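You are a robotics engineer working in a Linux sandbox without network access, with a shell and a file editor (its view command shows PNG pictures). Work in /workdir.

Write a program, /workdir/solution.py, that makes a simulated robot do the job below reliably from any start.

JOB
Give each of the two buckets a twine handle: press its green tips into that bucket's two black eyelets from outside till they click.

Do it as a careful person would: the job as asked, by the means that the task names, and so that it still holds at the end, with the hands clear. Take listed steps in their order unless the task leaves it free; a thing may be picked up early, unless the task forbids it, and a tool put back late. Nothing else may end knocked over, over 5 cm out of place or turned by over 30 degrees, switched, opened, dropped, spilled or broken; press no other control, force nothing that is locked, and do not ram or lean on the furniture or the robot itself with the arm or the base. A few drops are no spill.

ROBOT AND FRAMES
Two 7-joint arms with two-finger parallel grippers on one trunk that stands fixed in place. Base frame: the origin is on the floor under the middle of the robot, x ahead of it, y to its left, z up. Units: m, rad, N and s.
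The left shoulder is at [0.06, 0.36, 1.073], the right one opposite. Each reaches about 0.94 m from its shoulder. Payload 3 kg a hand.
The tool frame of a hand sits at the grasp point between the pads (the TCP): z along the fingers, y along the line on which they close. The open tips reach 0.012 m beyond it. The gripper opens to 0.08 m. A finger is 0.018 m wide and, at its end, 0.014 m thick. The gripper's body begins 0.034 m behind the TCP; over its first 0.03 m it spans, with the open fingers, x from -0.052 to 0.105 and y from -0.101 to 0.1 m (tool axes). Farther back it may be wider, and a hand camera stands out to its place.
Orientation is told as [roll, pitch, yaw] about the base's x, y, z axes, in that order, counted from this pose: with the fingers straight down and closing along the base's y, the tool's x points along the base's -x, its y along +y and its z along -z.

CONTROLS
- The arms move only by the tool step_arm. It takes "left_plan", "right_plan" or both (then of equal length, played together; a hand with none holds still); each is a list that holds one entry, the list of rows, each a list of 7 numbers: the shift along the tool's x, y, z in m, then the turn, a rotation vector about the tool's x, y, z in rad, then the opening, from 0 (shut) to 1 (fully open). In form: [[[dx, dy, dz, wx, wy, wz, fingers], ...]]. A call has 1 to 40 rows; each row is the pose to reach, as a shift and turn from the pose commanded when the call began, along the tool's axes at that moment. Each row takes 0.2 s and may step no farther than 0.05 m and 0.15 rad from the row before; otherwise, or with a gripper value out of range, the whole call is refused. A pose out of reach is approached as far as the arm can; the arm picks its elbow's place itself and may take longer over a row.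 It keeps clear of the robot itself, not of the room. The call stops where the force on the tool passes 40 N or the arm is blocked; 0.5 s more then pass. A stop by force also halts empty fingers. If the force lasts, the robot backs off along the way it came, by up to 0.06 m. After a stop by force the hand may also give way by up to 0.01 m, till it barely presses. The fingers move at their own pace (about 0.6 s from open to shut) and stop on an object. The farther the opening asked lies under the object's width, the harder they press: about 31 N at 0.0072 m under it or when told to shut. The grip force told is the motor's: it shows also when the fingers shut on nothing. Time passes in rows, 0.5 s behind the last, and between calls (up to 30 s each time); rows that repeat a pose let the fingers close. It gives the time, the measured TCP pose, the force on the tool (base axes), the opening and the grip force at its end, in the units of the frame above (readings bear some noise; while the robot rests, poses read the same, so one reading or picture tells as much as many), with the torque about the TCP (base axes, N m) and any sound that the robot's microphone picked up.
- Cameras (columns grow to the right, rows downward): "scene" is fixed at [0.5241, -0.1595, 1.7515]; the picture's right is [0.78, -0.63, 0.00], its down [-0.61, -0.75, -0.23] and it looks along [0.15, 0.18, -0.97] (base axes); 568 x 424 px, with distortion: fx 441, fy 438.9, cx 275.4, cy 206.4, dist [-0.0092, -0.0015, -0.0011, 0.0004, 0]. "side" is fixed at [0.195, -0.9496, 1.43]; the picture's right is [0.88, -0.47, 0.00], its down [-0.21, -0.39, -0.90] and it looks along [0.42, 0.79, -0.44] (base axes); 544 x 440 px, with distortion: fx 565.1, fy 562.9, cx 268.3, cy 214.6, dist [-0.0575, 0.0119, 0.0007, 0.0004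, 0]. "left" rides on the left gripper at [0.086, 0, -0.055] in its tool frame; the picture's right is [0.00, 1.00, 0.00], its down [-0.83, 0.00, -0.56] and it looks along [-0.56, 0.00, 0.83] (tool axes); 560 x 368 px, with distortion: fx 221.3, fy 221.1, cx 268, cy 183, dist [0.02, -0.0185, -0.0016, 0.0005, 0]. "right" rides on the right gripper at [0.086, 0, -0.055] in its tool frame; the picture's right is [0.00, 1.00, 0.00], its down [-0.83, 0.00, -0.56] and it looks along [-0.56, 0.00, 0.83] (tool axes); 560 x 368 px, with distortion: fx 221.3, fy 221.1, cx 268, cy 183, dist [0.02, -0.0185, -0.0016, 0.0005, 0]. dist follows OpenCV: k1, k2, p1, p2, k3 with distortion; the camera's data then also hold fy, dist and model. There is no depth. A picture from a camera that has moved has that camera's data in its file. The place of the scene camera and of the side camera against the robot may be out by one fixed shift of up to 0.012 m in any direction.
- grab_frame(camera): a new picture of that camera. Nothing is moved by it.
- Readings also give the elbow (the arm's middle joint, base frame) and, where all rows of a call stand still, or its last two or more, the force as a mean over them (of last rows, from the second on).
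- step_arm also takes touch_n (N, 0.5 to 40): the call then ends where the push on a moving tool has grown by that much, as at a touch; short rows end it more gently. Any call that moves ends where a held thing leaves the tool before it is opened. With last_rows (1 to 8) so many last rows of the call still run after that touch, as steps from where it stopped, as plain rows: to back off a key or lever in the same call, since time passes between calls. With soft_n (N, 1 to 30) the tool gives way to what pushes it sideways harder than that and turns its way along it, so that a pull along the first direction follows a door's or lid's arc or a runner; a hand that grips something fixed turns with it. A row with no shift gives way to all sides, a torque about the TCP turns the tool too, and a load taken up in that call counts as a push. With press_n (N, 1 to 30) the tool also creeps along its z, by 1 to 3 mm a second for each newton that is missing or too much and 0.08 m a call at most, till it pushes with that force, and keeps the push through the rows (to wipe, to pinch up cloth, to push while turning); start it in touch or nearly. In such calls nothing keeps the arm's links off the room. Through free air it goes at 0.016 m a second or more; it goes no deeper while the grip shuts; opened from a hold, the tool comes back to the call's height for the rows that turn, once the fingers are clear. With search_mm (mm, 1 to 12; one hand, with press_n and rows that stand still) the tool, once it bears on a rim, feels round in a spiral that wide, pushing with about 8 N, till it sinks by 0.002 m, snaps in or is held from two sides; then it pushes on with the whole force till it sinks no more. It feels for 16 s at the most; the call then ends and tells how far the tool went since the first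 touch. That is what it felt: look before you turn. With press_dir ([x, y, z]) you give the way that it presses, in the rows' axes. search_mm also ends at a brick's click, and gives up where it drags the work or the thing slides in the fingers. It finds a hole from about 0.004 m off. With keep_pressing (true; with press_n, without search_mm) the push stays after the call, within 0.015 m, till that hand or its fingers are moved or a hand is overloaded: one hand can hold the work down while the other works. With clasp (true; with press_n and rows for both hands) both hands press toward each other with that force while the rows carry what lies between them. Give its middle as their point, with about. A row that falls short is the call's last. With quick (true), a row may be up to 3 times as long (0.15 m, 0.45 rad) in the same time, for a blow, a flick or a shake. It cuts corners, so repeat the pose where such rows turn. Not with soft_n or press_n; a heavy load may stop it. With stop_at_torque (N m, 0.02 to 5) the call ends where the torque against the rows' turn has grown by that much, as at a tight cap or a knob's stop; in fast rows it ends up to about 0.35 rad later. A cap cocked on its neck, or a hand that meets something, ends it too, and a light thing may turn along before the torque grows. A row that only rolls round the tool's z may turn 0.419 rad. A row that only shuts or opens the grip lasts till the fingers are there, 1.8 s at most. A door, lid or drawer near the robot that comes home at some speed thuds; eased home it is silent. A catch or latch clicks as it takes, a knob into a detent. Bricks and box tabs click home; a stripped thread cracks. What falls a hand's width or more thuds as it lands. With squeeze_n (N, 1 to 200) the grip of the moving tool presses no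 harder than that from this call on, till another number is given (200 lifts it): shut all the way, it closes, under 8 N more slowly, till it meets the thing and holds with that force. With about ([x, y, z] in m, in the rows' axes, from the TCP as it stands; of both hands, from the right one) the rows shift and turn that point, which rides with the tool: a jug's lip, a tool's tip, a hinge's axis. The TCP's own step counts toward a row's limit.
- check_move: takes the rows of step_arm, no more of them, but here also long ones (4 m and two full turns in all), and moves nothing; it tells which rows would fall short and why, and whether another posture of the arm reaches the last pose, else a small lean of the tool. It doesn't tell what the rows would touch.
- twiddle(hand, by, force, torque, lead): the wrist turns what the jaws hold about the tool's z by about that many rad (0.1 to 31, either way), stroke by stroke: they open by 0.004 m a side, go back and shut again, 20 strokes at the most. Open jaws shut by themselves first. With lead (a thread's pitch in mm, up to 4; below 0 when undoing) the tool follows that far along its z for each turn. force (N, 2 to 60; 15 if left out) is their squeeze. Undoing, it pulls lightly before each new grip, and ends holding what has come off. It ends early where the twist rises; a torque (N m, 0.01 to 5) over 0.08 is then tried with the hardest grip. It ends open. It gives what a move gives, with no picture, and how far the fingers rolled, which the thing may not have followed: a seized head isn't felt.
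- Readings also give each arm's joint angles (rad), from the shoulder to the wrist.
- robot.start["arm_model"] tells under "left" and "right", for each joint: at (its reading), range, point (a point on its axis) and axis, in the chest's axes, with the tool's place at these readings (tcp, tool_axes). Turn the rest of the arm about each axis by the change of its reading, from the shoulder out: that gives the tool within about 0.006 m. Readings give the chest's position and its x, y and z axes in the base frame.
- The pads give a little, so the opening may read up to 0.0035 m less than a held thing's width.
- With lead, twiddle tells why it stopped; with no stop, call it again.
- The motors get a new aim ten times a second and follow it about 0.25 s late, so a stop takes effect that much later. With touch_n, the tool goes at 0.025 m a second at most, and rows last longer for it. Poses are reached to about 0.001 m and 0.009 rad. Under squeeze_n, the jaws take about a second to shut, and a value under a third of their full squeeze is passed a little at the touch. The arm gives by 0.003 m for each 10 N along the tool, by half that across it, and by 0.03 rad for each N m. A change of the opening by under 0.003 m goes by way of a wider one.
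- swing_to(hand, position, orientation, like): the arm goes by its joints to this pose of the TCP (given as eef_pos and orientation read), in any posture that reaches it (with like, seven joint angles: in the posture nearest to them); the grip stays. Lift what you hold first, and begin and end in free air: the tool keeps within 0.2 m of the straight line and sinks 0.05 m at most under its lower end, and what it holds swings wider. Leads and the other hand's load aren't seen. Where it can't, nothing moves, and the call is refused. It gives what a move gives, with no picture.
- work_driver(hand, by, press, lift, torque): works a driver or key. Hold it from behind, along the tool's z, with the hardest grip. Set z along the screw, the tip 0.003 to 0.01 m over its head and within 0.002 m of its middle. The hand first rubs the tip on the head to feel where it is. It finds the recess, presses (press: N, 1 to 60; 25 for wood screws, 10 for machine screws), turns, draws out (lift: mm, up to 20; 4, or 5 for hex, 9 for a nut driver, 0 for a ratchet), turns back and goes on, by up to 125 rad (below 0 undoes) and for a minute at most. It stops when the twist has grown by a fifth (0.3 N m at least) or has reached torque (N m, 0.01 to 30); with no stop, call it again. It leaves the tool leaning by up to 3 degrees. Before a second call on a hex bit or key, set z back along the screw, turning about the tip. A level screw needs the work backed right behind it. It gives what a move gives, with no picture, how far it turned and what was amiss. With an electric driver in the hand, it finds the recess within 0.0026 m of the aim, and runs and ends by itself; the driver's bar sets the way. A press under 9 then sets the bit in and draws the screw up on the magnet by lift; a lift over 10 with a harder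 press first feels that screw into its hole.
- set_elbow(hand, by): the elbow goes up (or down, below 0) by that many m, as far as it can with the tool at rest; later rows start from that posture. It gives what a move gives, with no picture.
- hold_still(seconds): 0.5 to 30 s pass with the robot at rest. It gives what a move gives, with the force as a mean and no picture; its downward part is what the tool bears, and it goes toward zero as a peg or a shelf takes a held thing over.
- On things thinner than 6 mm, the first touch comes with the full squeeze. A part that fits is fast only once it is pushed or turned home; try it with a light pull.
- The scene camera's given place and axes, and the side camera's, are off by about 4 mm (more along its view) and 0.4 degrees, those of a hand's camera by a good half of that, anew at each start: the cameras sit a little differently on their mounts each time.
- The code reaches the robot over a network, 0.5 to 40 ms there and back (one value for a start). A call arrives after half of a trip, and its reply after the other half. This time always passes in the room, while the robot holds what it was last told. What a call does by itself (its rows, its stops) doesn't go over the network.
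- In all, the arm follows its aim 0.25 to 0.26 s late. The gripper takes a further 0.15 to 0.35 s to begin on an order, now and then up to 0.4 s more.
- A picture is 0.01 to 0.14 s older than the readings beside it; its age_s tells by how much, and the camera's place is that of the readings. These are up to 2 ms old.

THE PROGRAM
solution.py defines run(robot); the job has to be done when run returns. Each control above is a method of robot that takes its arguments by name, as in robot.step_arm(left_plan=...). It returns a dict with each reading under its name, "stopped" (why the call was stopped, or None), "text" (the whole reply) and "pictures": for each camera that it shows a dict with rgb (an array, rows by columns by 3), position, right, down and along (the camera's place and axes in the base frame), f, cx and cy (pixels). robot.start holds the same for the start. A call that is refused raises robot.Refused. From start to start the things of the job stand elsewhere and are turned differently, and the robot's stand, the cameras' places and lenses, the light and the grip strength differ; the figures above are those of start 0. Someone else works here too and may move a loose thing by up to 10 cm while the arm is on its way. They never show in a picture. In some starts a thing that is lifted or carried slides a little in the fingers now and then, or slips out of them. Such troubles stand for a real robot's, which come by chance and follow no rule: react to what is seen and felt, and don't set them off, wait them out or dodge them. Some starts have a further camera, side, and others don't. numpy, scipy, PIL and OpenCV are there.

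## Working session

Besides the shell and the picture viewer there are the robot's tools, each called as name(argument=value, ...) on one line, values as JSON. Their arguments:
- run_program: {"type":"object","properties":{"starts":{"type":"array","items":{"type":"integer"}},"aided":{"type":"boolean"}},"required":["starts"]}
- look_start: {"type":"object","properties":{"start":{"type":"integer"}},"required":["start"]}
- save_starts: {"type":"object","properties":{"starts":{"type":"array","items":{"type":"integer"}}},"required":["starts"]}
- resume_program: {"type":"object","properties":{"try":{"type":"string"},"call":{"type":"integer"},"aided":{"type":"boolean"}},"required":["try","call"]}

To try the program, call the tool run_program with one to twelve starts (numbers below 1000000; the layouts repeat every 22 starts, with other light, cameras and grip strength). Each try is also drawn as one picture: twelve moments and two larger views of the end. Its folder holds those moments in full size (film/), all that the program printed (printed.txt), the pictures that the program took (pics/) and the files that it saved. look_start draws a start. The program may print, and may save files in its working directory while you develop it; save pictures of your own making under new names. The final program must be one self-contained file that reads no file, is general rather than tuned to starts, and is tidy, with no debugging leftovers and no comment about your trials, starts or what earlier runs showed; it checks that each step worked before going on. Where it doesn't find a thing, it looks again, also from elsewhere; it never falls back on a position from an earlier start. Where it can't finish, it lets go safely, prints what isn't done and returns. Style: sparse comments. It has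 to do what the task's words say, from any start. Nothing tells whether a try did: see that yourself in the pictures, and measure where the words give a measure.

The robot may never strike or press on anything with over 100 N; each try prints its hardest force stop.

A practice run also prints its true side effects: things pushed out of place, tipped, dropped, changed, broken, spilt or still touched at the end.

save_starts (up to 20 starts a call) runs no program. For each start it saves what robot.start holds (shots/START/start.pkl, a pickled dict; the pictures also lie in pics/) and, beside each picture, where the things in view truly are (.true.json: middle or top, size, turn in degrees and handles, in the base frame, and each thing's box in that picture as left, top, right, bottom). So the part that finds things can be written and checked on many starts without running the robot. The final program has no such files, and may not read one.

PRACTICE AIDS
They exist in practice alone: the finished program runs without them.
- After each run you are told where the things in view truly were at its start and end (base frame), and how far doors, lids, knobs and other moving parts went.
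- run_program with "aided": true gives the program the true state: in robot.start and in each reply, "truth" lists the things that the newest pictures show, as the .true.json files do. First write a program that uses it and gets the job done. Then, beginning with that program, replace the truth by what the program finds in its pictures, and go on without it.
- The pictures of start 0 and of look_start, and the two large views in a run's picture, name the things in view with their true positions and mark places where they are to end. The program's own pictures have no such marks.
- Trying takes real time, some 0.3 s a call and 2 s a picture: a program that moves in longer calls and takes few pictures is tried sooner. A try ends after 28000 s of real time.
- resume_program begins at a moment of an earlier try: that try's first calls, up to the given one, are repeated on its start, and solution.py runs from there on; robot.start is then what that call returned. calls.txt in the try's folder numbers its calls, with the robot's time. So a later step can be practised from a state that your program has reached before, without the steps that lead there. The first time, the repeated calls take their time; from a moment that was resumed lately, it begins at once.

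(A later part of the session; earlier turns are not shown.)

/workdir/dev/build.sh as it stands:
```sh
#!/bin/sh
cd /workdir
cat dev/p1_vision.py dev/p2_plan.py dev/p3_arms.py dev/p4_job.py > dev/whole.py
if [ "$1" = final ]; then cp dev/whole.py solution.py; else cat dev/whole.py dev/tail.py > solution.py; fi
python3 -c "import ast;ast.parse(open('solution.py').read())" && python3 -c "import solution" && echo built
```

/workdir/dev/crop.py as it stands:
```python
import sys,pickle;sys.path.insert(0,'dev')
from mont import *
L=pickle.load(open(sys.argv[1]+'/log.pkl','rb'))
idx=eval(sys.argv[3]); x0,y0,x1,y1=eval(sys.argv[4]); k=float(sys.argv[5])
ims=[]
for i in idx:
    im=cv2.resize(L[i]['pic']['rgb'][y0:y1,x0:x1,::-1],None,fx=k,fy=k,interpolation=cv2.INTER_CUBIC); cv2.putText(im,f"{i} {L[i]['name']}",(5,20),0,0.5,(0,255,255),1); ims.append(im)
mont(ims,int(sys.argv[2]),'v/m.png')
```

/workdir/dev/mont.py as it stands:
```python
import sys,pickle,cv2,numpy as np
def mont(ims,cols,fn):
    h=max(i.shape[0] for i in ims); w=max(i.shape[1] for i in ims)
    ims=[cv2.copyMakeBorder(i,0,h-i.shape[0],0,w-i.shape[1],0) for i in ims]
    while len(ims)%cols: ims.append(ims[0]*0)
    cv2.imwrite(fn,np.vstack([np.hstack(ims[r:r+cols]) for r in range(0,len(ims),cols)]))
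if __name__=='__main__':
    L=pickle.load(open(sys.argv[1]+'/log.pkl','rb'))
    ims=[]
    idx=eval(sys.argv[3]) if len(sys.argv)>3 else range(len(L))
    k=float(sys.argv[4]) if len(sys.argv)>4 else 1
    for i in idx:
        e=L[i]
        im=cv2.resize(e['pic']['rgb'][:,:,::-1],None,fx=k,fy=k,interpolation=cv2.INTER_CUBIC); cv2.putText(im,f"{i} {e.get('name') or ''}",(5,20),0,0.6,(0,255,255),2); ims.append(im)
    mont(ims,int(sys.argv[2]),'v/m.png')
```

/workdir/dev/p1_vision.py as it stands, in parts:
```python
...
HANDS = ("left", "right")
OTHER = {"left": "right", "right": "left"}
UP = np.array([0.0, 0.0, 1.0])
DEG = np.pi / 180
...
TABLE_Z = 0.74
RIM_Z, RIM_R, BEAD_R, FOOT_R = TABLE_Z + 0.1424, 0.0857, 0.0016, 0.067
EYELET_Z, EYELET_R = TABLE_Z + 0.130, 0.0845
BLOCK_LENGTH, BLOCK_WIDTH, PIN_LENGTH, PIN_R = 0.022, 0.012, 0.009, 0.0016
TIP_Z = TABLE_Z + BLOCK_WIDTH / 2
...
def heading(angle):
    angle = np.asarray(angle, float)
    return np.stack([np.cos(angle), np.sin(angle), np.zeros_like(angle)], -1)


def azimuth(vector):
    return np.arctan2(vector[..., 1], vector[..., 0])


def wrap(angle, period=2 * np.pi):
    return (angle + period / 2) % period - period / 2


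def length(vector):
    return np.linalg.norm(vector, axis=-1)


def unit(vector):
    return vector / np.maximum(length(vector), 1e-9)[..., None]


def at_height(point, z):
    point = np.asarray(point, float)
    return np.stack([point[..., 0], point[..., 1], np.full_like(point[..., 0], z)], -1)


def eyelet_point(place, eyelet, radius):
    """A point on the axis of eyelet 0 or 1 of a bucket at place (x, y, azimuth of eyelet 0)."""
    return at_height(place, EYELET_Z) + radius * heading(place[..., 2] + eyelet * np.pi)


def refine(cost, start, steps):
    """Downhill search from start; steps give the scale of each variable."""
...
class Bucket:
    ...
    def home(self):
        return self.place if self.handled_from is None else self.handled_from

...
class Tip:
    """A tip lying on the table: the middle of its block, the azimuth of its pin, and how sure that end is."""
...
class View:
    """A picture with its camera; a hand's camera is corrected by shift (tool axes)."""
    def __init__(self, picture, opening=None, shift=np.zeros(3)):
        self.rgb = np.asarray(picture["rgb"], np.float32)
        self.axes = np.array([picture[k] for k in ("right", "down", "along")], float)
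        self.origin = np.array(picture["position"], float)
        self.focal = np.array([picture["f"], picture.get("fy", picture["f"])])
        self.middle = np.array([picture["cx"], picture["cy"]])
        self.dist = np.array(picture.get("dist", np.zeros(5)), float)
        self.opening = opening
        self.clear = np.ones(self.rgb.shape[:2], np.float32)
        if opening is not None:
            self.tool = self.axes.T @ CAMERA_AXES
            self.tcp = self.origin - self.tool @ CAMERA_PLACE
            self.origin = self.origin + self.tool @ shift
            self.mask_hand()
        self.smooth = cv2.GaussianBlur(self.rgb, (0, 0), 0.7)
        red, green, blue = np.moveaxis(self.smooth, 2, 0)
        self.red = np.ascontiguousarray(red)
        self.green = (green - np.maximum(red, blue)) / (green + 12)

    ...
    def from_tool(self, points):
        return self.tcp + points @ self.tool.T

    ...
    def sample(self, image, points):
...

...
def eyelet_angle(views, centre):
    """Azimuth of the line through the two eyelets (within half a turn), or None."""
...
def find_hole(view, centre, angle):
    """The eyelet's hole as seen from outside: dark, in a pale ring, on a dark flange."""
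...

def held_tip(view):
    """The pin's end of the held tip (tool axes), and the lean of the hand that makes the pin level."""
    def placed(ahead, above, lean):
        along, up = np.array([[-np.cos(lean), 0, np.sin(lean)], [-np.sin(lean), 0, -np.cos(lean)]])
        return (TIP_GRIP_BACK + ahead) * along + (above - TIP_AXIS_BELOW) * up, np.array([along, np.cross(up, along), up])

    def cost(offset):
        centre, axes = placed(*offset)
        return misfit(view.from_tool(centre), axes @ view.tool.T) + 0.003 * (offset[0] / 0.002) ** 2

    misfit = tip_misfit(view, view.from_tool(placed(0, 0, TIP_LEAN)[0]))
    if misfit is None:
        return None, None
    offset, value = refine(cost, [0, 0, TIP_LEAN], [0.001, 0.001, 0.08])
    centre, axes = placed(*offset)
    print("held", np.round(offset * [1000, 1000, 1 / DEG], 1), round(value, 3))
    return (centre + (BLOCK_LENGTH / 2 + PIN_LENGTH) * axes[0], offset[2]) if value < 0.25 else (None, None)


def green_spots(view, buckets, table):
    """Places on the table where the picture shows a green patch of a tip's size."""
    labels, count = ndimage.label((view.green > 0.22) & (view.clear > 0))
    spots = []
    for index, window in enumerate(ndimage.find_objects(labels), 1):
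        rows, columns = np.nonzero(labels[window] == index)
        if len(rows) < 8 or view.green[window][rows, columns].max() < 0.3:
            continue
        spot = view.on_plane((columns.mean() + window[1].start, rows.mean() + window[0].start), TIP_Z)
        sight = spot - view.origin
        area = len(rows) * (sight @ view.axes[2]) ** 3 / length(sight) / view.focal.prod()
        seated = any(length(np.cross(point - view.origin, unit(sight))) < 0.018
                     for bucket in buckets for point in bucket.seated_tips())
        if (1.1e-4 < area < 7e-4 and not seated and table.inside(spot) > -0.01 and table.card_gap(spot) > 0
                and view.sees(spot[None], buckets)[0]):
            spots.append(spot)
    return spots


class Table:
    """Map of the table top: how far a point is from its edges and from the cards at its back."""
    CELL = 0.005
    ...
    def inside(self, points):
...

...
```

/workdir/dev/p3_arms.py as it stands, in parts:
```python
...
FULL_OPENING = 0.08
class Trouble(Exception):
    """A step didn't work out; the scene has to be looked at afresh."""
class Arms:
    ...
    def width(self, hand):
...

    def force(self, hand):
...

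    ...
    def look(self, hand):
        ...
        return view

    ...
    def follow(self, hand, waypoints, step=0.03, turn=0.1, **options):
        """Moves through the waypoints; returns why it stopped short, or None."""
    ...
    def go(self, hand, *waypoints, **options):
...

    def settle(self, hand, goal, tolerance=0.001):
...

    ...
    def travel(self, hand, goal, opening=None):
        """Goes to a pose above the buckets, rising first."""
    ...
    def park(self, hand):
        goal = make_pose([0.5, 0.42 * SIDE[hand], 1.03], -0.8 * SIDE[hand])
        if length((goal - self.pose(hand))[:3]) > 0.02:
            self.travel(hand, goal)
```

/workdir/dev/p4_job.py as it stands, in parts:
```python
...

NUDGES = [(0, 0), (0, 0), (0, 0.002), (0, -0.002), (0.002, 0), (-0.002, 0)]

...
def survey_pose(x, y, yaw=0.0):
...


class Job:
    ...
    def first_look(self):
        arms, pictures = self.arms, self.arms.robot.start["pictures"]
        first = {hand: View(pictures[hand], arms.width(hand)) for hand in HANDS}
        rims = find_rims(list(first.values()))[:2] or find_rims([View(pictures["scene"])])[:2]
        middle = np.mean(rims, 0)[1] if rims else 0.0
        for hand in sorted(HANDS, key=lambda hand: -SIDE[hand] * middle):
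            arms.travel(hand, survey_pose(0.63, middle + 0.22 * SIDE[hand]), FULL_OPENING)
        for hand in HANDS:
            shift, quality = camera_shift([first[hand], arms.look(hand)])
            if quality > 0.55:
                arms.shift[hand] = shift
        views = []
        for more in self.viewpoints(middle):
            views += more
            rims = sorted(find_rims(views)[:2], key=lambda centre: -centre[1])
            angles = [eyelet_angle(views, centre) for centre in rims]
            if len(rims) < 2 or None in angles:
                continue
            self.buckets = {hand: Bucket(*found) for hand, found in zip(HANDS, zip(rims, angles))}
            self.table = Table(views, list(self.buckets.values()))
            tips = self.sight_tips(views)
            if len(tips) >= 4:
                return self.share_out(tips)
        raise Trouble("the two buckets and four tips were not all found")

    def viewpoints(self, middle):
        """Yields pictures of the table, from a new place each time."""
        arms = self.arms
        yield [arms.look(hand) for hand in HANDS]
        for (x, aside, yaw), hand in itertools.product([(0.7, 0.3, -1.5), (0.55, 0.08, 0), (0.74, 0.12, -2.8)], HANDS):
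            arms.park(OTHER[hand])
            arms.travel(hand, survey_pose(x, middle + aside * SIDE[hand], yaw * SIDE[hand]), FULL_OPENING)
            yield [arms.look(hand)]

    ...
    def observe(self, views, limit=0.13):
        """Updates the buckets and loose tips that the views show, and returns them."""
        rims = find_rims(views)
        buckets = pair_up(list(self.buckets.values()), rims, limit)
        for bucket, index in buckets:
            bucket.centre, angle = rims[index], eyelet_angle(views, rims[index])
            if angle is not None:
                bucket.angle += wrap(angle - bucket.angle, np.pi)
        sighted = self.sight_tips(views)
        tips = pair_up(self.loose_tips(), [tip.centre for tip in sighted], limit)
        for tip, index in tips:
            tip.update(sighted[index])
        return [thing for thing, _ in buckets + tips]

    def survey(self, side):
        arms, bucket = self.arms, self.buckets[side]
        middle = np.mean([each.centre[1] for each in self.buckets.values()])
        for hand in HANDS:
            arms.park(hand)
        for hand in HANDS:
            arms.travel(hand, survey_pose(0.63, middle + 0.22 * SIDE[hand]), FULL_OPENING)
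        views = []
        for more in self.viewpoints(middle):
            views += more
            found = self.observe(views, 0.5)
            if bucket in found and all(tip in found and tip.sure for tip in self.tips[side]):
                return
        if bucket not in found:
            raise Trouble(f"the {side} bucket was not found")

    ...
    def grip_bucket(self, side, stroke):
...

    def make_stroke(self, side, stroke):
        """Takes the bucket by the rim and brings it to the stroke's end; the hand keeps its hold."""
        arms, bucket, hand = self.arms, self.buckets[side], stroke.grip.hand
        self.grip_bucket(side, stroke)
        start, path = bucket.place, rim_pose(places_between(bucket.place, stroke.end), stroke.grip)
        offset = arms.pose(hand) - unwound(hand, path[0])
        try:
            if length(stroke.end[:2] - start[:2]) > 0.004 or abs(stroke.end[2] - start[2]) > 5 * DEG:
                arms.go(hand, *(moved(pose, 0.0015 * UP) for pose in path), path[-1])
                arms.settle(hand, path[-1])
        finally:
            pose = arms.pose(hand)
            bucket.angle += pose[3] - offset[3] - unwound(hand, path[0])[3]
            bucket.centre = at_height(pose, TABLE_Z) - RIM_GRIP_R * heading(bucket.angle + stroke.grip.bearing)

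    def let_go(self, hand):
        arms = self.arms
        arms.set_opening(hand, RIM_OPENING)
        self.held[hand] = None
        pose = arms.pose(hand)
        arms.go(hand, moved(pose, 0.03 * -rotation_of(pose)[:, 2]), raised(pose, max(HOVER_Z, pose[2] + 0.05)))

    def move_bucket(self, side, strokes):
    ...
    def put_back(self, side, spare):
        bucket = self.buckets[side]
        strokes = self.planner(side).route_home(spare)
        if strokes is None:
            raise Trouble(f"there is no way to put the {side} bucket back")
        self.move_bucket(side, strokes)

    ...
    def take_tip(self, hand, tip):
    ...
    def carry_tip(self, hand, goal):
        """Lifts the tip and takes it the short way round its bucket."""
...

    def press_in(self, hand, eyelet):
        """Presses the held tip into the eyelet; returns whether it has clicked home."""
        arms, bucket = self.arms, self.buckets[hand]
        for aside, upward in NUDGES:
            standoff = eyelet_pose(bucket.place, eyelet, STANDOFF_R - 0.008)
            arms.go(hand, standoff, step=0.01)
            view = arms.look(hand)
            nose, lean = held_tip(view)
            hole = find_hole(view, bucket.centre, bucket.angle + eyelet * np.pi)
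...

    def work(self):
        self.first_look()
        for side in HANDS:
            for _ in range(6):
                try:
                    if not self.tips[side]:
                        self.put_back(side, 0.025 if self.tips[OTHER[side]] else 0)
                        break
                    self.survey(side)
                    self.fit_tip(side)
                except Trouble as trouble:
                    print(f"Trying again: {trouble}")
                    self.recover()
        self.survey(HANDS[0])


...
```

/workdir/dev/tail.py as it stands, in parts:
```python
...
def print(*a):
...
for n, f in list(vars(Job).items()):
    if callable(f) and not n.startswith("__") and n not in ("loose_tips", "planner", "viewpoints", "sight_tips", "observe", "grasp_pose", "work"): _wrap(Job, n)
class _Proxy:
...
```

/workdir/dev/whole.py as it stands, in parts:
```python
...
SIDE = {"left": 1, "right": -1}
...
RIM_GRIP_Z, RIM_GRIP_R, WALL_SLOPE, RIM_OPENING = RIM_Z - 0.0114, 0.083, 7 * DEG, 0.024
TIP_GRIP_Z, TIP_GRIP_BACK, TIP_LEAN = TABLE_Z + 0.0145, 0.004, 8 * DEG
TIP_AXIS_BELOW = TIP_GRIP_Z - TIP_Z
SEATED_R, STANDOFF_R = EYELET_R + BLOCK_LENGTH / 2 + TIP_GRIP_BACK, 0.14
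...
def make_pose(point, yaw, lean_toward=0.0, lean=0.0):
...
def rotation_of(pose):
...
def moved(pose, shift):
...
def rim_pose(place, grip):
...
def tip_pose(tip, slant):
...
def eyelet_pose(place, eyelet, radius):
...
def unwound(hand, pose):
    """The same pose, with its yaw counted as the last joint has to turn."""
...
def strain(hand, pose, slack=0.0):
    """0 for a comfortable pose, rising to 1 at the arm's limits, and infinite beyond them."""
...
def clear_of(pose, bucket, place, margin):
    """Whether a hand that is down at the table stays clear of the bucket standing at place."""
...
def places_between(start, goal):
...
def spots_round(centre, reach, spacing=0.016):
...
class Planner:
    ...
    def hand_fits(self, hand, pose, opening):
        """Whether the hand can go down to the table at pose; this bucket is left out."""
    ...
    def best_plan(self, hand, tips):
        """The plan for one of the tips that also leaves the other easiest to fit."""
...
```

View /workdir/v/m.png

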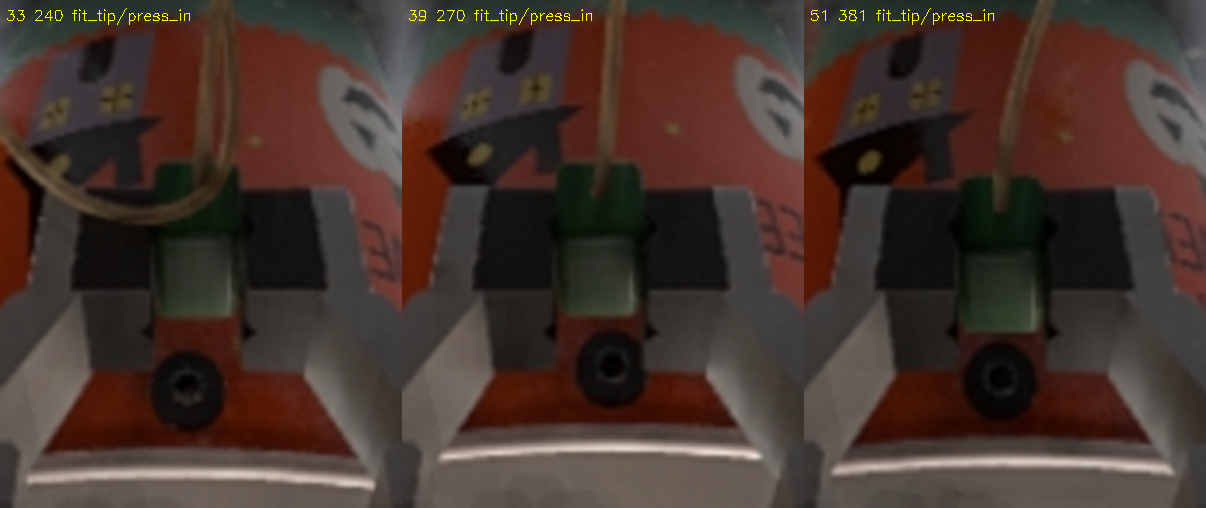

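```bash
cd /workdir && python3 - <<'EOF'
v=open('dev/p1_vision.py').read()
a=v.index('def held_tip(view):'); b=v.index('def green_spots(')
v=v[:a]+'''def held_tip(view):
    """The pin's end of the held tip (tool axes) and the hand's lean that makes it level, or None.

    The block may have slid and pitched between the pads; its two ends show against the bucket's wall.
    """
    eye = (view.origin - view.tcp) @ view.tool

    def on_block(along, up, above, lean):
        along, up = along + TIP_GRIP_BACK, up + above - TIP_AXIS_BELOW
        return np.stack(np.broadcast_arrays(-along * np.cos(lean) - up * np.sin(lean), 0,
                                            along * np.sin(lean) - up * np.cos(lean)), -1)

    def end_angles(above, lean):
        corners = [on_block(way * (BLOCK_LENGTH / 2 - BLOCK_ROUND), way * (BLOCK_WIDTH / 2 - BLOCK_ROUND), above, lean) - eye
                   for way in (1, -1)]
        return np.array([np.arctan2(corner[..., 2], -corner[..., 0]) - way * BLOCK_ROUND / length(corner)
                         for way, corner in zip((1, -1), corners)])

    spacing, span = 0.002, 7
    angles = end_angles(0, TIP_LEAN).mean() + np.arange(-120, 121) * spacing
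    fan = eye * [1, 0, 1] + 0.107 * np.stack([-np.cos(angles), 0 * angles, np.sin(angles)], 1)
    strips = view.sample(view.smooth, view.from_tool(fan + np.linspace([0, -0.004, 0], [0, 0.004, 0], 9)[:, None]))
    hues = np.log((strips[..., 1] + 8) / (strips[..., 0] + 8))
    greenest = np.argsort(hues, 0)[4:]
    colours, hue = np.take_along_axis(strips, greenest[..., None], 0).mean(0), np.take_along_axis(hues, greenest, 0).mean(0)
    step = ndimage.gaussian_filter1d(hue, 3, order=1) / 0.1
    above, lean = np.meshgrid(np.arange(-0.007, 0.005, 0.0002), TIP_LEAN + np.arange(-26, 27) * DEG)
    far, near = np.rint((end_angles(above, lean) - angles[0]) / spacing).astype(int)
    wall_between = np.cumsum(hue < -0.45)
    score = step[far] - step[near] - 0.5 * ((lean - TIP_LEAN) / (25 * DEG)) ** 2 - 0.05 * (wall_between[near - 4] - wall_between[far + 4])
    ends = far.flat[score.argmax()], near.flat[score.argmax()]
    print("ends", round(score.max(), 2), np.round(step[list(ends)], 2))
    if score.max() < 0.6 or hue[ends[0]:ends[1]].max() < 0.25:
        return None
    seen = []
    for end in ends:
        before, change = colours[end - span], colours[end + span] - colours[end - span]
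        share = np.clip((colours[end - span + 1:end + span] - before) @ change / (change @ change), 0, 1)
        seen.append(angles[end + span] - (share.sum() + 0.5) * spacing)
    (above, lean), _ = refine(lambda v: np.sum(((end_angles(*v) - seen) / 0.0023) ** 2) + 1.5 * abs(v[1] - TIP_LEAN) / DEG,
                              [0, TIP_LEAN], [0.001, 0.05])
    print("held", round(above * 1000, 1), round(lean / DEG, 1))
    return on_block(BLOCK_LENGTH / 2 + PIN_LENGTH, 0, above, lean), lean


def shows_tip(view, point):
    """Whether there is a tip's green at this point."""
    offsets = np.array(list(itertools.product(np.linspace(-0.01, 0.01, 9), repeat=2))) @ view.axes[:2]
    return np.mean(view.sample(view.green, point + offsets) > 0.2) > 0.08


'''+v[b:]
v=v.replace("BLOCK_LENGTH, BLOCK_WIDTH, PIN_LENGTH, PIN_R = 0.022, 0.012, 0.009, 0.0016","BLOCK_LENGTH, BLOCK_WIDTH, BLOCK_ROUND, PIN_LENGTH, PIN_R = 0.022, 0.012, 0.0015, 0.009, 0.0016")
open('dev/p1_vision.py','w').write(v)

j=open('dev/p4_job.py').read()
def sub(a,b,new):
    global j
    i=j.index(a);k=j.index(b,i); j=j[:i]+new+j[k:]
j=j.replace('''        for hand in sorted(HANDS, key=lambda hand: -SIDE[hand] * middle):
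            arms.travel(hand, survey_pose(0.63, middle + 0.22 * SIDE[hand]), FULL_OPENING)
''','''        self.go_surveying(middle)
''')
j=j.replace('''    def viewpoints(self, middle):
        """Yields pictures of the table, from a new place each time."""
        arms = self.arms
''','''    def go_surveying(self, middle):
        for hand in sorted(HANDS, key=lambda hand: SIDE[hand] * (self.arms.pose(hand)[1] - middle)):
            self.arms.travel(hand, survey_pose(0.63, middle + 0.22 * SIDE[hand]), FULL_OPENING)

    def viewpoints(self, middle):
        """Yields pictures of the table, from a new place each time."""
        arms = self.arms
        self.go_surveying(middle)
''')
j=j.replace('''        for hand in HANDS:
            arms.park(hand)
        for hand in HANDS:
            arms.travel(hand, survey_pose(0.63, middle + 0.22 * SIDE[hand]), FULL_OPENING)
''','')
j=j.replace("        arms, bucket = self.arms, self.buckets[side]\n        middle","        bucket = self.buckets[side]\n        middle")
j=j.replace('''            bucket.centre, angle = rims[index], eyelet_angle(views, rims[index])
            if angle is not None:
''','''            from_above = any(unit(view.origin - at_height(rims[index], RIM_Z))[2] > 0.58 for view in views)
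            if not from_above and length(rims[index] - bucket.centre) < 0.015:
                continue
            bucket.centre, angle = rims[index], eyelet_angle(views, rims[index])
            if angle is not None:
''')
sub("    def make_stroke(","    def let_go(",'''    def feel_bucket(self, bucket, grip):
        """Updates a held bucket's place from the hand that holds it."""
        pose = self.arms.pose(grip.hand)
        outward = pose[3] - grip.side * np.pi / 2
        bucket.centre = at_height(pose, TABLE_Z) - RIM_GRIP_R * heading(outward)
        bucket.angle += wrap(outward - grip.bearing - bucket.angle)

    def make_stroke(self, side, stroke):
        """Takes the bucket by the rim and brings it to the stroke's end; the hand keeps its hold."""
        arms, bucket, hand = self.arms, self.buckets[side], stroke.grip.hand
        self.grip_bucket(side, stroke)
        change, path = stroke.end - bucket.place, rim_pose(places_between(bucket.place, stroke.end), stroke.grip)
        try:
            if length(change[:2]) > 0.004 or abs(change[2]) > 5 * DEG:
                bucket.angle += change[2] / 2
                arms.go(hand, *(moved(pose, 0.0015 * UP) for pose in path), path[-1])
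        finally:
            self.feel_bucket(bucket, stroke.grip)

''')
sub("    def press_in(","    def work(",'''    def put_down(self, hand):
        """Lays the held tip on the nearest free spot, where it can be taken again."""
        arms, tip, bucket, planner = self.arms, self.held[hand], self.buckets[hand], self.planner(hand)
        here = arms.pose(hand)
        spots = [Tip(at_height(spot, TIP_Z), angle) for spot in spots_round(bucket.centre, 0.19, 0.02)
                 for angle in np.arange(0, 360, 30) * DEG if self.table.inside(spot) > 0.045]
        poses = [unwound(hand, tip_pose(spot, 0)) for spot in spots]
        for index in np.argsort([length((pose - here)[:2]) + 0.04 * abs(pose[3] - here[3]) for pose in poses]):
            pose = poses[index]
            if clear_of(pose, bucket, bucket.place, 0.015) and planner.hand_fits(hand, pose, 0.05) and strain(hand, pose) < 0.6:
                self.carry_tip(hand, pose)
                arms.go(hand, moved(pose, 0.02 * UP), touch_n=5)
                arms.follow(hand, [pose], touch_n=2)
                tip.centre, tip.angle = spots[index].centre, spots[index].angle
                return

    def aim(self, hand, plan, nudge):
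        """The pose at which the held tip's pin touches the eyelet's hole, and the way into it."""
        arms, bucket = self.arms, self.buckets[hand]
        self.feel_bucket(bucket, plan.holding.grip)
        arms.go(hand, moved(eyelet_pose(bucket.place, plan.eyelet, STANDOFF_R), -0.001 * UP), step=0.01)
        view = arms.look(hand)
        held, hole = held_tip(view), find_hole(view, bucket.centre, bucket.angle + plan.eyelet * np.pi)
        if held is None or hole is None:
            raise Trouble("the held tip or the eyelet is not where it should be")
        (nose, lean), outward = held, azimuth(hole - bucket.centre)
        print("hole", round((hole[2] - EYELET_Z) * 1000, 1), round(wrap(outward - bucket.angle, np.pi) * 84.5, 1))
        pose = make_pose(hole + nudge[0] * heading(outward + np.pi / 2) + nudge[1] * UP, outward + np.pi, outward, lean)
        return moved(pose, -rotation_of(pose) @ nose), -heading(outward)

    def press_in(self, hand, touching, inward):
        """Presses the held tip in, step by step; returns whether it has clicked home."""
        arms = self.arms
        arms.go(hand, moved(touching, -0.004 * inward), step=0.005)
        arms.settle(hand, moved(touching, -0.004 * inward), 0.0006)
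        clicks, rest = arms.clicks, arms.force(hand)
        arms.go(hand, moved(touching, 0.003 * inward), step=0.002)
        for _ in range(9):
            push = (rest - arms.force(hand)) @ inward
            print(f"depth {(arms.pose(hand) - touching)[:3] @ inward*1000:.1f} push {push:.1f} clicks {arms.clicks - clicks}")
            if arms.clicks > clicks or push > PRESS_LIMIT:
                break
            arms.go(hand, moved(arms.pose(hand), 0.002 * inward), step=0.001)
        if arms.clicks > clicks:
            arms.go(hand, moved(arms.pose(hand), -0.003 * inward), step=0.001)
            return True
        # A tip that withstands a pull has clicked unheard.
        stopped = arms.follow(hand, [moved(touching, -0.012 * inward)], step=0.002, touch_n=PRESS_LIMIT + 8)
        return bool(stopped) and arms.width(hand) > 0.009 and (arms.pose(hand) - touching)[:3] @ inward > 0.003

    def fit_tip(self, hand):
        arms, bucket = self.arms, self.buckets[hand]
        plan = self.planner(hand).best_plan(hand, [tip for tip in self.tips[hand] if tip.sure])
        if plan is None:
            raise Trouble(f"no tip of the {hand} twine can be reached")
        self.move_bucket(hand, plan.turning)
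        self.take_tip(hand, plan.tip)
        end = plan.holding.end
        beyond = max((bucket.centre - at_height(end, TABLE_Z)) @ heading(end[2] + plan.eyelet * np.pi), 0)
        self.carry_tip(hand, eyelet_pose(end, plan.eyelet, STANDOFF_R + beyond))
        self.make_stroke(hand, plan.holding)
        if not any(self.press_in(hand, *self.aim(hand, plan, nudge)) for nudge in NUDGES):
            raise Trouble("the tip didn't click")
        self.feel_bucket(bucket, plan.holding.grip)
        self.let_go(hand)
        if not shows_tip(arms.look(hand), eyelet_point(bucket.place, plan.eyelet, EYELET_R + BLOCK_LENGTH / 2)):
            raise Trouble("the tip didn't stay in the eyelet")
        bucket.filled.append(plan.eyelet)
        self.tips[hand].remove(plan.tip)
        self.let_go(OTHER[hand])

    def recover(self):
        """Lets go of the bucket, and lays down a tip that is still held."""
        for hand in sorted(HANDS, key=lambda hand: isinstance(self.held[hand], Tip)):
            held = self.held[hand]
            if isinstance(held, Tip):
                held.centre, held.evidence = at_height(self.arms.pose(hand), TIP_Z), 0.0
                if self.arms.width(hand) > 0.009 and self.arms.pose(hand)[2] > TIP_GRIP_Z + 0.01:
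                    self.arms.park(OTHER[hand])
                    self.put_down(hand)
            if held is not None:
                self.let_go(hand)

''')
j=j.replace("NUDGES = [(0, 0), (0, 0), (0, 0.002), (0, -0.002), (0.002, 0), (-0.002, 0)]","PRESS_LIMIT = 10\nNUDGES = [(0, 0), (0, 0), (0, 0.0018), (0, -0.0018)]")
j=j.replace("        self.survey(HANDS[0])\n","        for hand in HANDS:\n            self.arms.park(hand)\n")
open('dev/p4_job.py','w').write(j)
s=open('dev/p3_arms.py').read()
s=s.replace('''        if opening is not None:
            self.opening[hand] = opening
        self.go(hand, goal)
''','''        opening = self.opening[hand] if opening is None else opening
        if abs(opening - self.opening[hand]) > 0.001 or length(unwound(hand, goal) - here) > 0.02:
            self.opening[hand] = opening
            self.go(hand, goal)
''').replace('''        goal = make_pose([0.5, 0.42 * SIDE[hand], 1.03], -0.8 * SIDE[hand])
        if length((goal - self.pose(hand))[:3]) > 0.02:
            self.travel(hand, goal)
''','''        self.travel(hand, make_pose([0.5, 0.42 * SIDE[hand], 1.03], -0.8 * SIDE[hand]))
''')
open('dev/p3_arms.py','w').write(s)
t=open('dev/tail.py').read()
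t=t.replace('"grasp_pose", "work"','"grasp_pose", "work", "feel_bucket", "go_surveying"')
open('dev/tail.py','w').write(t)
EOF
dev/build.sh; cat > dev/t6.py <<'EOF'
import sys,pickle;sys.path.insert(0,'dev')
from whole import *
def view_of(e):
    return View(e['pic'],e['read'][e['cam']+'_grip_width'],e['shift'])
if __name__=='__main__':
    L=pickle.load(open(sys.argv[1]+'/log.pkl','rb'))
    for i in eval(sys.argv[2]):
        print(i,end=' ');held_tip(view_of(L[i]))
EOF
python3 dev/t6.py runs/007_start4 "[10,11,22,33,39,51,62,74,85,94]" | paste - -
```

```text
built
10 ends 1.95 [ 0.87 -1.08]	held 0.0 7.9
11 ends 2.19 [ 1.15 -1.05]	held -0.1 8.0
22 ends 1.67 [ 0.86 -0.81]	held -0.1 8.0
33 ends 1.66 [ 0.96 -0.7 ]	held -0.9 7.3
39 ends 1.71 [ 0.88 -0.83]	held -0.6 8.0
51 ends 1.76 [ 0.78 -0.98]	held 1.5 7.5
62 ends 1.8 [ 0.87 -0.94]	held -0.3 7.6
74 ends 2.46 [ 1.31 -1.15]	held -0.4 8.0
85 ends 2.34 [ 1.25 -1.09]	held -0.4 8.0
94 ends 2.03 [ 1.02 -1.01]	held 0.2 8.0
```

run_program(starts=[4,0,1], aided=true)

```text
start 4: the program ran to its end; ended at 395 s after 243 calls; force stops 0; side effects: eyelet bucket is still touched; handle tipa is still touched; picture: runs/008_start4/film.png
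truly, at the start (base frame, m): tipped twine middle [0.744, 0.264, 0.742]; handle tip middle [0.638, 0.222, 0.746], turned 9.0 degrees; handle tip middle [0.63, 0.27, 0.746], turned 9.0 degrees; tipped twine middle [0.764, -0.301, 0.742]; handle tip middle [0.683, -0.307, 0.746], turned -34.0 degrees; handle tip middle [0.656, -0.347, 0.746], turned -34.0 degrees; eyelet bucket middle [0.71, -0.135, 0.812], turned 147.0 degrees; eyelet bucket middle [0.71, 0.075, 0.812], turned 123.0 degrees; orange treat box left inner wall middle [0.688, -0.417, 0.741], turned to 0.0 degrees (shut 90.0, open 0.0); orange treat box left front ear middle [0.613, -0.478, 0.741], turned to -0.0 degrees (shut 90.0, open 0.0); orange treat box left wall top middle [0.688, -0.444, 0.741], turned to -0.0 degrees (shut 90.0, open 0.0)
truly, at the end (base frame, m): tipped twine middle [0.721, 0.132, 0.804]; handle tip middle [0.803, 0.076, 0.87], turned -161.0 degrees; handle tip middle [0.62, 0.119, 0.87], turned -27.0 degrees; tipped twine middle [0.703, -0.195, 0.785]; handle tip middle [0.781, -0.258, 0.824], turned 146.0 degrees; handle tip middle [0.656, -0.096, 0.872], turned -128.0 degrees; eyelet bucket middle [0.734, -0.148, 0.813], turned 102.0 degrees; orange treat box left inner wall middle [0.688, -0.417, 0.741], turned to 0.0 degrees (shut 90.0, open 0.0); orange treat box left wall top middle [0.688, -0.444, 0.741], turned to -0.0 degrees (shut 90.0, open 0.0); orange treat box left back ear middle [0.763, -0.478, 0.741], turned to 0.0 degrees (shut 90.0, open 0.0); orange treat box left outer wall middle [0.688, -0.472, 0.741], turned to -0.0 degrees (shut 90.0, open 0.0); orange treat box left lid wing middle [0.84, -0.491, 0.741], turned to 0.0 degrees (shut 90.0, open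 0.0); leaflet middle [1.01, -0.081, 0.873], turned -94.0 degrees; orange treat box left front ear middle [0.613, -0.478, 0.741], turned to -0.0 degrees (shut 90.0, open 0.0); orange treat box back wall middle [0.764, -0.58, 0.741], turned to -0.0 degrees (shut 90.0, open 0.0); orange treat box lid middle [0.838, -0.58, 0.741], turned to -0.0 degrees (shut 90.0, open 0.0)
truly, parts that move: orange treat box left inner wall turns from 90 (shut) to 0 (open) degrees: 0 at the start, 0 to 0 on the way, 0 at the end; orange treat box left front ear turns from 90 (shut) to 0 (open) degrees: -0 at the start, -0 to -0 on the way, -0 at the end; orange treat box left wall top turns from 90 (shut) to 0 (open) degrees: -0 at the start, -0 to -0 on the way, -0 at the end; orange treat box left outer wall turns from 90 (shut) to 0 (open) degrees: -0 at the start, -0 to -0 on the way, -0 at the end; orange treat box left back ear turns from 90 (shut) to 0 (open) degrees: 0 at the start, 0 to 0 on the way, 0 at the end; orange treat box left lid wing turns from 90 (shut) to 0 (open) degrees: 0 at the start, 0 to 0 on the way, 0 at the end; orange treat box front wall turns from 90 (shut) to 0 (open) degrees: 0 at the start, 0 to 0 on the way, 0 at the end; orange treat box right front ear turns from 90 (shut) to 0 (open) degrees: -0 at the start, -0 to -0 on the way, -0 at the end
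Trying again: the left hand stopped: the pose was not reached
Trying again: the right bucket is not where it was
self.put_down(hand)
    ~~~~~~~~~~~~~^^^^^^
  File "solution.py", line 1246, in g
    try: return f(self, *a, **k)
                ~^^^^^^^^^^^^^^^
  File "solution.py", line 1140, in put_down
    arms.go(hand, moved(pose, 0.02 * UP), touch_n=5)
    ~~~~~~~^^^^^^^^^^^^^^^^^^^^^^^^^^^^^^^^^^^^^^^^^
  File "solution.py", line 870, in go
    raise Trouble(f"the {hand} hand stopped: {stopped}")
<run_path>.Trouble: the right hand stopped: stopped in row 3 (right hand): the force on the tool changed by as much as was asked; the commanded pose now lies on the row's line, as far along as the tool got

start 0: the program ran to its end; ended at 360 s after 225 calls; force stops 0; side effects: none; picture: runs/008_start0/film.png
truly, at the start (base frame, m): tipped twine middle [0.775, 0.262, 0.742]; handle tip middle [0.661, 0.274, 0.746], turned -18.0 degrees; handle tip middle [0.676, 0.32, 0.746], turned -18.0 degrees; tipped twine middle [0.831, -0.259, 0.742]; handle tip middle [0.72, -0.232, 0.746], turned -1.0 degrees; handle tip middle [0.719, -0.28, 0.746], turned -1.0 degrees; eyelet bucket middle [0.71, -0.085, 0.812], turned 147.0 degrees; eyelet bucket middle [0.714, 0.117, 0.812], turned 107.0 degrees; orange treat box left inner wall middle [0.688, -0.367, 0.741], turned to 0.0 degrees (shut 90.0, open 0.0); orange treat box left front ear middle [0.613, -0.428, 0.741], turned to -0.0 degrees (shut 90.0, open 0.0); orange treat box left wall top middle [0.688, -0.394, 0.741], turned to -0.0 degrees (shut 90.0, open 0.0); orange treat box left outer wall middle [0.688, -0.422, 0.741], turned to -0.0 degrees (shut 90.0, open 0.0)
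truly, at the end (base frame, m): tipped twine middle [0.729, 0.173, 0.804]; handle tip middle [0.796, 0.099, 0.87], turned 124.0 degrees; handle tip middle [0.63, 0.184, 0.87], turned -38.0 degrees; tipped twine middle [0.718, -0.119, 0.803]; handle tip middle [0.801, -0.061, 0.87], turned 83.0 degrees; handle tip middle [0.619, -0.106, 0.87], turned -4.0 degrees; orange treat box left front ear middle [0.613, -0.428, 0.741], turned to -0.0 degrees (shut 90.0, open 0.0); orange treat box front wall middle [0.612, -0.53, 0.741], turned to 0.0 degrees (shut 90.0, open 0.0); orange treat box left outer wall middle [0.688, -0.422, 0.741], turned to -0.0 degrees (shut 90.0, open 0.0); orange treat box left wall top middle [0.688, -0.394, 0.741], turned to -0.0 degrees (shut 90.0, open 0.0); orange treat box left inner wall middle [0.688, -0.367, 0.741], turned to 0.0 degrees (shut 90.0, open 0.0); orange treat box middle [0.688, -0.53, 0.741], turned -90.0 degrees; orange treat box right front ear middle [0.613, -0.632, 0.741], turned to -0.0 degrees (shut 90.0, open 0.0); orange treat box left back ear middle [0.763, -0.428, 0.741], turned to 0.0 degrees (shut 90.0, open 0.0); orange treat box back wall middle [0.764, -0.53, 0.741], turned to -0.0 degrees (shut 90.0, open 0.0); orange treat box right outer wall middle [0.688, -0.638, 0.741], turned to -0.0 degrees (shut 90.0, open 0.0)
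truly, parts that move: orange treat box left inner wall turns from 90 (shut) to 0 (open) degrees: 0 at the start, 0 to 0 on the way, 0 at the end; orange treat box left front ear turns from 90 (shut) to 0 (open) degrees: -0 at the start, -0 to -0 on the way, -0 at the end; orange treat box left wall top turns from 90 (shut) to 0 (open) degrees: -0 at the start, -0 to -0 on the way, -0 at the end; orange treat box left outer wall turns from 90 (shut) to 0 (open) degrees: -0 at the start, -0 to -0 on the way, -0 at the end; orange treat box left back ear turns from 90 (shut) to 0 (open) degrees: 0 at the start, 0 to 0 on the way, 0 at the end; orange treat box left lid wing turns from 90 (shut) to 0 (open) degrees: 0 at the start, 0 to 0 on the way, 0 at the end; orange treat box front wall turns from 90 (shut) to 0 (open) degrees: 0 at the start, 0 to 0 on the way, 0 at the end; orange treat box right front ear turns from 90 (shut) to 0 (open) degrees: -0 at the start, -0 to -0 on the way, -0 at the end

start 1: the program ran to its end; ended at 372 s after 237 calls; force stops 0; side effects: none; picture: runs/008_start1/film.png
truly, at the start (base frame, m): tipped twine middle [0.723, 0.247, 0.702]; handle tip middle [0.677, 0.172, 0.746], turned -107.0 degrees; handle tip middle [0.654, 0.214, 0.746], turned -29.0 degrees; tipped twine middle [0.754, -0.368, 0.742]; handle tip middle [0.643, -0.337, 0.746], turned -3.0 degrees; handle tip middle [0.641, -0.385, 0.746], turned -3.0 degrees; eyelet bucket middle [0.71, -0.185, 0.812], turned 147.0 degrees; eyelet bucket middle [0.71, 0.025, 0.812], turned 123.0 degrees
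truly, at the end (base frame, m): tipped twine middle [0.716, 0.083, 0.804]; handle tip middle [0.8, 0.028, 0.87], turned 136.0 degrees; handle tip middle [0.618, 0.068, 0.87], turned 41.0 degrees; tipped twine middle [0.695, -0.157, 0.828]; handle tip middle [0.62, -0.209, 0.87], turned 106.0 degrees; handle tip middle [0.801, -0.165, 0.87], turned -119.0 degrees; orange treat box left front ear middle [0.613, -0.528, 0.741], turned to -0.0 degrees (shut 90.0, open 0.0); orange treat box left inner wall middle [0.688, -0.467, 0.741], turned to 0.0 degrees (shut 90.0, open 0.0); orange treat box left wall top middle [0.688, -0.494, 0.741], turned to -0.0 degrees (shut 90.0, open 0.0); orange treat box left outer wall middle [0.688, -0.522, 0.741], turned to -0.0 degrees (shut 90.0, open 0.0); orange treat box front wall middle [0.612, -0.63, 0.741], turned to 0.0 degrees (shut 90.0, open 0.0); eyelet bucket middle [0.711, -0.187, 0.812], turned 149.0 degrees; orange treat box middle [0.688, -0.63, 0.741], turned -90.0 degrees; orange treat box left back ear middle [0.763, -0.528, 0.741], turned to 0.0 degrees (shut 90.0, open 0.0); orange treat box right front ear middle [0.613, -0.732, 0.741], turned to -0.0 degrees (shut 90.0, open 0.0); orange treat box back wall middle [0.764, -0.63, 0.741], turned to -0.0 degrees (shut 90.0, open 0.0)
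truly, parts that move: orange treat box left inner wall turns from 90 (shut) to 0 (open) degrees: 0 at the start, 0 to 0 on the way, 0 at the end; orange treat box left wall top turns from 90 (shut) to 0 (open) degrees: -0 at the start, -0 to -0 on the way, -0 at the end; orange treat box left front ear turns from 90 (shut) to 0 (open) degrees: -0 at the start, -0 to -0 on the way, -0 at the end; orange treat box left outer wall turns from 90 (shut) to 0 (open) degrees: -0 at the start, -0 to -0 on the way, -0 at the end; orange treat box left back ear turns from 90 (shut) to 0 (open) degrees: 0 at the start, 0 to 0 on the way, 0 at the end; orange treat box left lid wing turns from 90 (shut) to 0 (open) degrees: 0 at the start, 0 to 0 on the way, 0 at the end; orange treat box front wall turns from 90 (shut) to 0 (open) degrees: 0 at the start, 0 to 0 on the way, 0 at the end; orange treat box right front ear turns from 90 (shut) to 0 (open) degrees: -0 at the start, -0 to -0 on the way, -0 at the end
```

```bash
cd /workdir
grep -n "depth\|held\|hole\|PLAN\|Trying" runs/008_start4/trace.txt | cut -c1-150 | sed 's/PRINT //' | paste -sd' ' | fold -w 220; awk '/Trying again: the left/{f=NR} {a[NR]=$0} END{for(i=f-14;i<f+50;i++)print a[i]}' runs/008_start4/trace.txt | cut -c1-190
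```

```text
14:PLAN from [  0.709   0.075 -13.866] (np.float64(2.1), array([0.633, 0.271, 0.746]), 1, ['left@-90/1->(0.709,0.075,-70)'], 'right@342/-1->(0.709,0.0 60:held -0.8 8.0 61:hole 0.3 -0.0 69:depth 1.6 push 3.0 clicks 0 71:d
epth 3.7 push 4.4 clicks 0 73:depth 4.7 push 4.6 clicks 0 75:depth 7.4 push 7.2 clicks 0 77:depth 8.8 push 6.1 clicks 1 94:PLAN from [  0.708   0.073 -70.528] (np.float64(5.4), array([0.641, 0.224, 0.746]), 0, ['left@-12
0/1->(0.612,0.025,30)'], 'right@198/-1->(0.612,0.0 142:held -0.3 8.0 143:hole 0.2 0.4 148:depth 1.4 push 3.7 clicks 0 150:depth 2.7 push 4.8 clicks 0 152:depth 3.5 push 5.6 clicks 0 154:depth 6.4 push 5.4 clicks 1 187:PL
AN from [ 0.71  -0.133 14.262] (np.float64(2.6), array([ 0.658, -0.349,  0.746]), 1, ['left@90/1->(0.710,-0.133,80)'], 'left@378/-1->(0.710,-0.1 236:held 0.1 8.0 237:hole -0.6 -0.9 245:depth 1.3 push 2.7 clicks 0 247:dep
th 2.8 push 4.8 clicks 0 249:depth 4.3 push 4.9 clicks 0 251:depth 5.4 push 6.9 clicks 0 253:depth 7.8 push 3.8 clicks 1 269:PLAN from [ 0.709 -0.132 80.046] (np.float64(3.8), array([ 0.685, -0.31 ,  0.746]), 0, ['right@
-160/-1->(0.709,-0.116,-60)'], 'left@162/-1->(0.709 309:Trying again: the left hand stopped: the pose was not reached 327:PLAN from [  0.734  -0.141 -30.895] (np.float64(3.5), array([ 0.785, -0.276,  0.746]), 0, ['right@
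-90/-1->(0.702,-0.141,-60)'], 'left@162/-1->(0.7 364:Trying again: the right bucket is not where it was
  [196] t302.6 right 1 rows [0.6889, -0.3107, 0.7674] [  0  -8 146] F [0.1, -0.5, -0.3] w 0.0284   
  [197] t303.3 right 1 rows [0.6896, -0.3114, 0.7661] [  0  -8 146] F [1.3, -0.1, -0.8] w 0.0284   
  [198] t304.2 right 1 rows [0.6902, -0.3118, 0.7554] [  0  -8 146] F [1.0, 0.7, 0.0] w 0.0284 {'touch_n': 3}  
  [199] t305.0 right 1 rows [0.688, -0.3106, 0.7553] [  0  -8 147] F [0.6, -0.7, 0.4] w 0.0284   
  [200] t305.7 right 1 rows [0.6894, -0.3113, 0.755] [  0  -8 146] F [-0.7, 1.0, 2.0] w 0.0285   
  [201] t306.8 right 1 rows [0.6894, -0.3113, 0.7551] [  0  -8 146] F [0.6, 0.4, 0.4] w 0.0115   
>> carry_tip right
  [202] t311.1 right 19 rows [0.7797, -0.2384, 0.8775] [  0  -8 120] F [-0.5, 0.7, -0.3] w 0.0115   
>> make_stroke right
>>> grip_bucket right
  [203] t315.0 left 17 rows [0.6931, -0.0378, 0.9463] [-7  0 12] F [0.0, 0.4, 0.5] w 0.0245   
  [204] pic 34 left
    obs B[  0.7103   0.0977 -15.0669] B[  0.7254  -0.1352 -39.6506]
  [205] t315.9 left 4 rows [0.693, -0.0378, 0.9466] [-7  0 13] F [0.2, 0.0, 0.6] w 0.0245   
PRINT Trying again: the left hand stopped: the pose was not reached
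> recover
  [206] t319.9 left 17 rows [0.4996, 0.4218, 1.0292] [  0   0 -46] F [0.9, 0.5, -0.4] w 0.0245   
>> put_down right
>>> carry_tip right
  [207] t323.6 right 15 rows [0.7861, -0.2781, 0.8803] [  0  -8 120] F [-0.3, -0.3, -0.5] w 0.0115   
  [208] t328.4 right 4 rows [0.7865, -0.2793, 0.7741] [  0  -8 120] F [-0.5, 0.4, -0.1] w 0.0115 {'touch_n': 5}  
  [209] t330.1 right 1 rows [0.787, -0.2805, 0.7549] [  0  -8 120] F [-0.6, 0.2, 0.4] w 0.0115 {'touch_n': 2} stopped in row 1 (right hand): the force on the tool changed by as much as was a
>> let_go right
  [210] t331.2 right 1 rows [0.7871, -0.2804, 0.7541] [  0  -8 120] F [0.1, -0.5, -0.4] w 0.0245   
  [211] t333.4 right 8 rows [0.7848, -0.2789, 0.9441] [  0  -8 120] F [0.2, 1.1, -0.6] w 0.0245   
> survey right
  [212] t338.4 right 22 rows [0.6328, -0.2377, 1.0191] [ 0 15  0] F [-0.1, -0.7, -0.4] w 0.0802   
  [213] t340.8 left 9 rows [0.6273, 0.2002, 1.0213] [ 0 15  0] F [0.2, -0.2, 0.7] w 0.0797   
  [214] pic 35 left
  [215] pic 36 right
    obs B[  0.7109   0.0976 -14.8955] B[  0.7344  -0.1413 -30.8954] T(0.7852,-0.2760,130,e0.18)
> fit_tip right
PLAN from [  0.734  -0.141 -30.895] (np.float64(3.5), array([ 0.785, -0.276,  0.746]), 0, ['right@-90/-1->(0.702,-0.141,-60)'], 'left@162/-1->(0.702,-0.141,-60)')
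>> move_bucket right
  [216] t343.8 left 9 rows [0.5001, 0.4173, 1.0288] [  0   0 -46] F [-0.3, -0.2, 0.5] w 0.0797   
>>> make_stroke right
>>>> grip_bucket right
  [217] t349.1 right 24 rows [0.6848, -0.2155, 0.9512] [ -5  -3 133] F [-0.3, -0.6, -0.1] w 0.0236   
  [218] t350.2 right 3 rows [0.6906, -0.2112, 0.9437] [ -7   0 149] F [-1.0, -0.2, -0.3] w 0.0236   
  [219] pic 37 right
    obs B[  0.7109   0.0976 -14.8955] B[  0.7348  -0.1424 -30.1268]
  [220] t351.5 right 2 rows [0.6912, -0.2176, 0.9059] [ -7   0 150] F [-0.6, -0.5, -1.0] w 0.0236   
  [221] t353.4 right 2 rows [0.6914, -0.2128, 0.8723] [ -7   0 150] F [-1.0, 0.1, -0.7] w 0.0236 {'touch_n': 4}  
  [222] t354.1 right 1 rows [0.6927, -0.2133, 0.8714] [ -7   0 150] F [0.6, 0.7, -0.4] w 0.0236   
  [223] t355.2 right 1 rows [0.6926, -0.2133, 0.8713] [ -7   0 150] F [0.7, 0.4, -1.1] w 0.0003   
  [224] t357.7 right 10 rows [0.6304, -0.1839, 0.8711] [ -7   0 120] F [-0.3, 0.3, 0.7] w 0.0003   
>>> let_go right
  [225] t358.8 right 1 rows [0.6304, -0.1839, 0.871] [ -7   0 120] F [0.7, -0.4, 0.1] w 0.0243   
  [226] t360.1 right 4 rows [0.6299, -0.1848, 0.9427] [ -7   0 120] F [0.4, 0.1, -0.1] w 0.0243   
>> take_tip right
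  [227] t362.0 right 7 rows [0.7863, -0.2753, 0.9425] [  0  -8 131] F [-0.6, 0.1, 0.7] w 0.0286   
  [228] pic 38 right
    obs B[  0.7109   0.0976 -14.8955] B[  0.7027  -0.1429 -59.9895] T(0.7766,-0.2707,151,e0.71)
  [229] t363.6 right 4 rows [0.7808, -0.2742, 0.9441] [  0  -8 151] F [-0.5, 0.1, 0.9] w 0.0286   
  [230] t364.3 right 1 rows [0.7802, -0.2715, 0.9426] [  0  -8 151] F [0.4, 0.3, 0.4] w 0.0286   
  [231] t371.1 right 6 rows [0.7812, -0.2724, 0.7862] [  0  -8 151] F [0.8, 0.0, 1.2] w 0.0286 {'touch_n': 5}  
  [232] pic 39 right
  [233] t371.9 right 1 rows [0.7801, -0.2733, 0.7701] [ -1  -8 152] F [-1.0, -0.2, 0.5] w 0.0286   
  [234] t372.6 right 1 rows [0.78, -0.2743, 0.7685] [  0  -8 152] F [-0.7, -0.3, -0.1] w 0.0286   
  [235] t373.4 right 1 rows [0.781, -0.2741, 0.7664] [  0  -8 152] F [0.8, -0.3, 0.8] w 0.0286   
  [236] t374.3 right 1 rows [0.7808, -0.2742, 0.7554] [  0  -8 152] F [0.9, -0.7, 0.1] w 0.0286 {'touch_n': 3}  
  [237] t375.4 right 1 rows [0.7809, -0.2742, 0.7556] [  0  -8 152] F [-0.6, -0.4, 0.6] w 0.0115   
>> carry_tip right
  [238] t379.7 right 19 rows [0.7746, -0.2628, 0.8789] [  0  -8 121] F [-0.4, 0.0, -0.8] w 0.0115   
```

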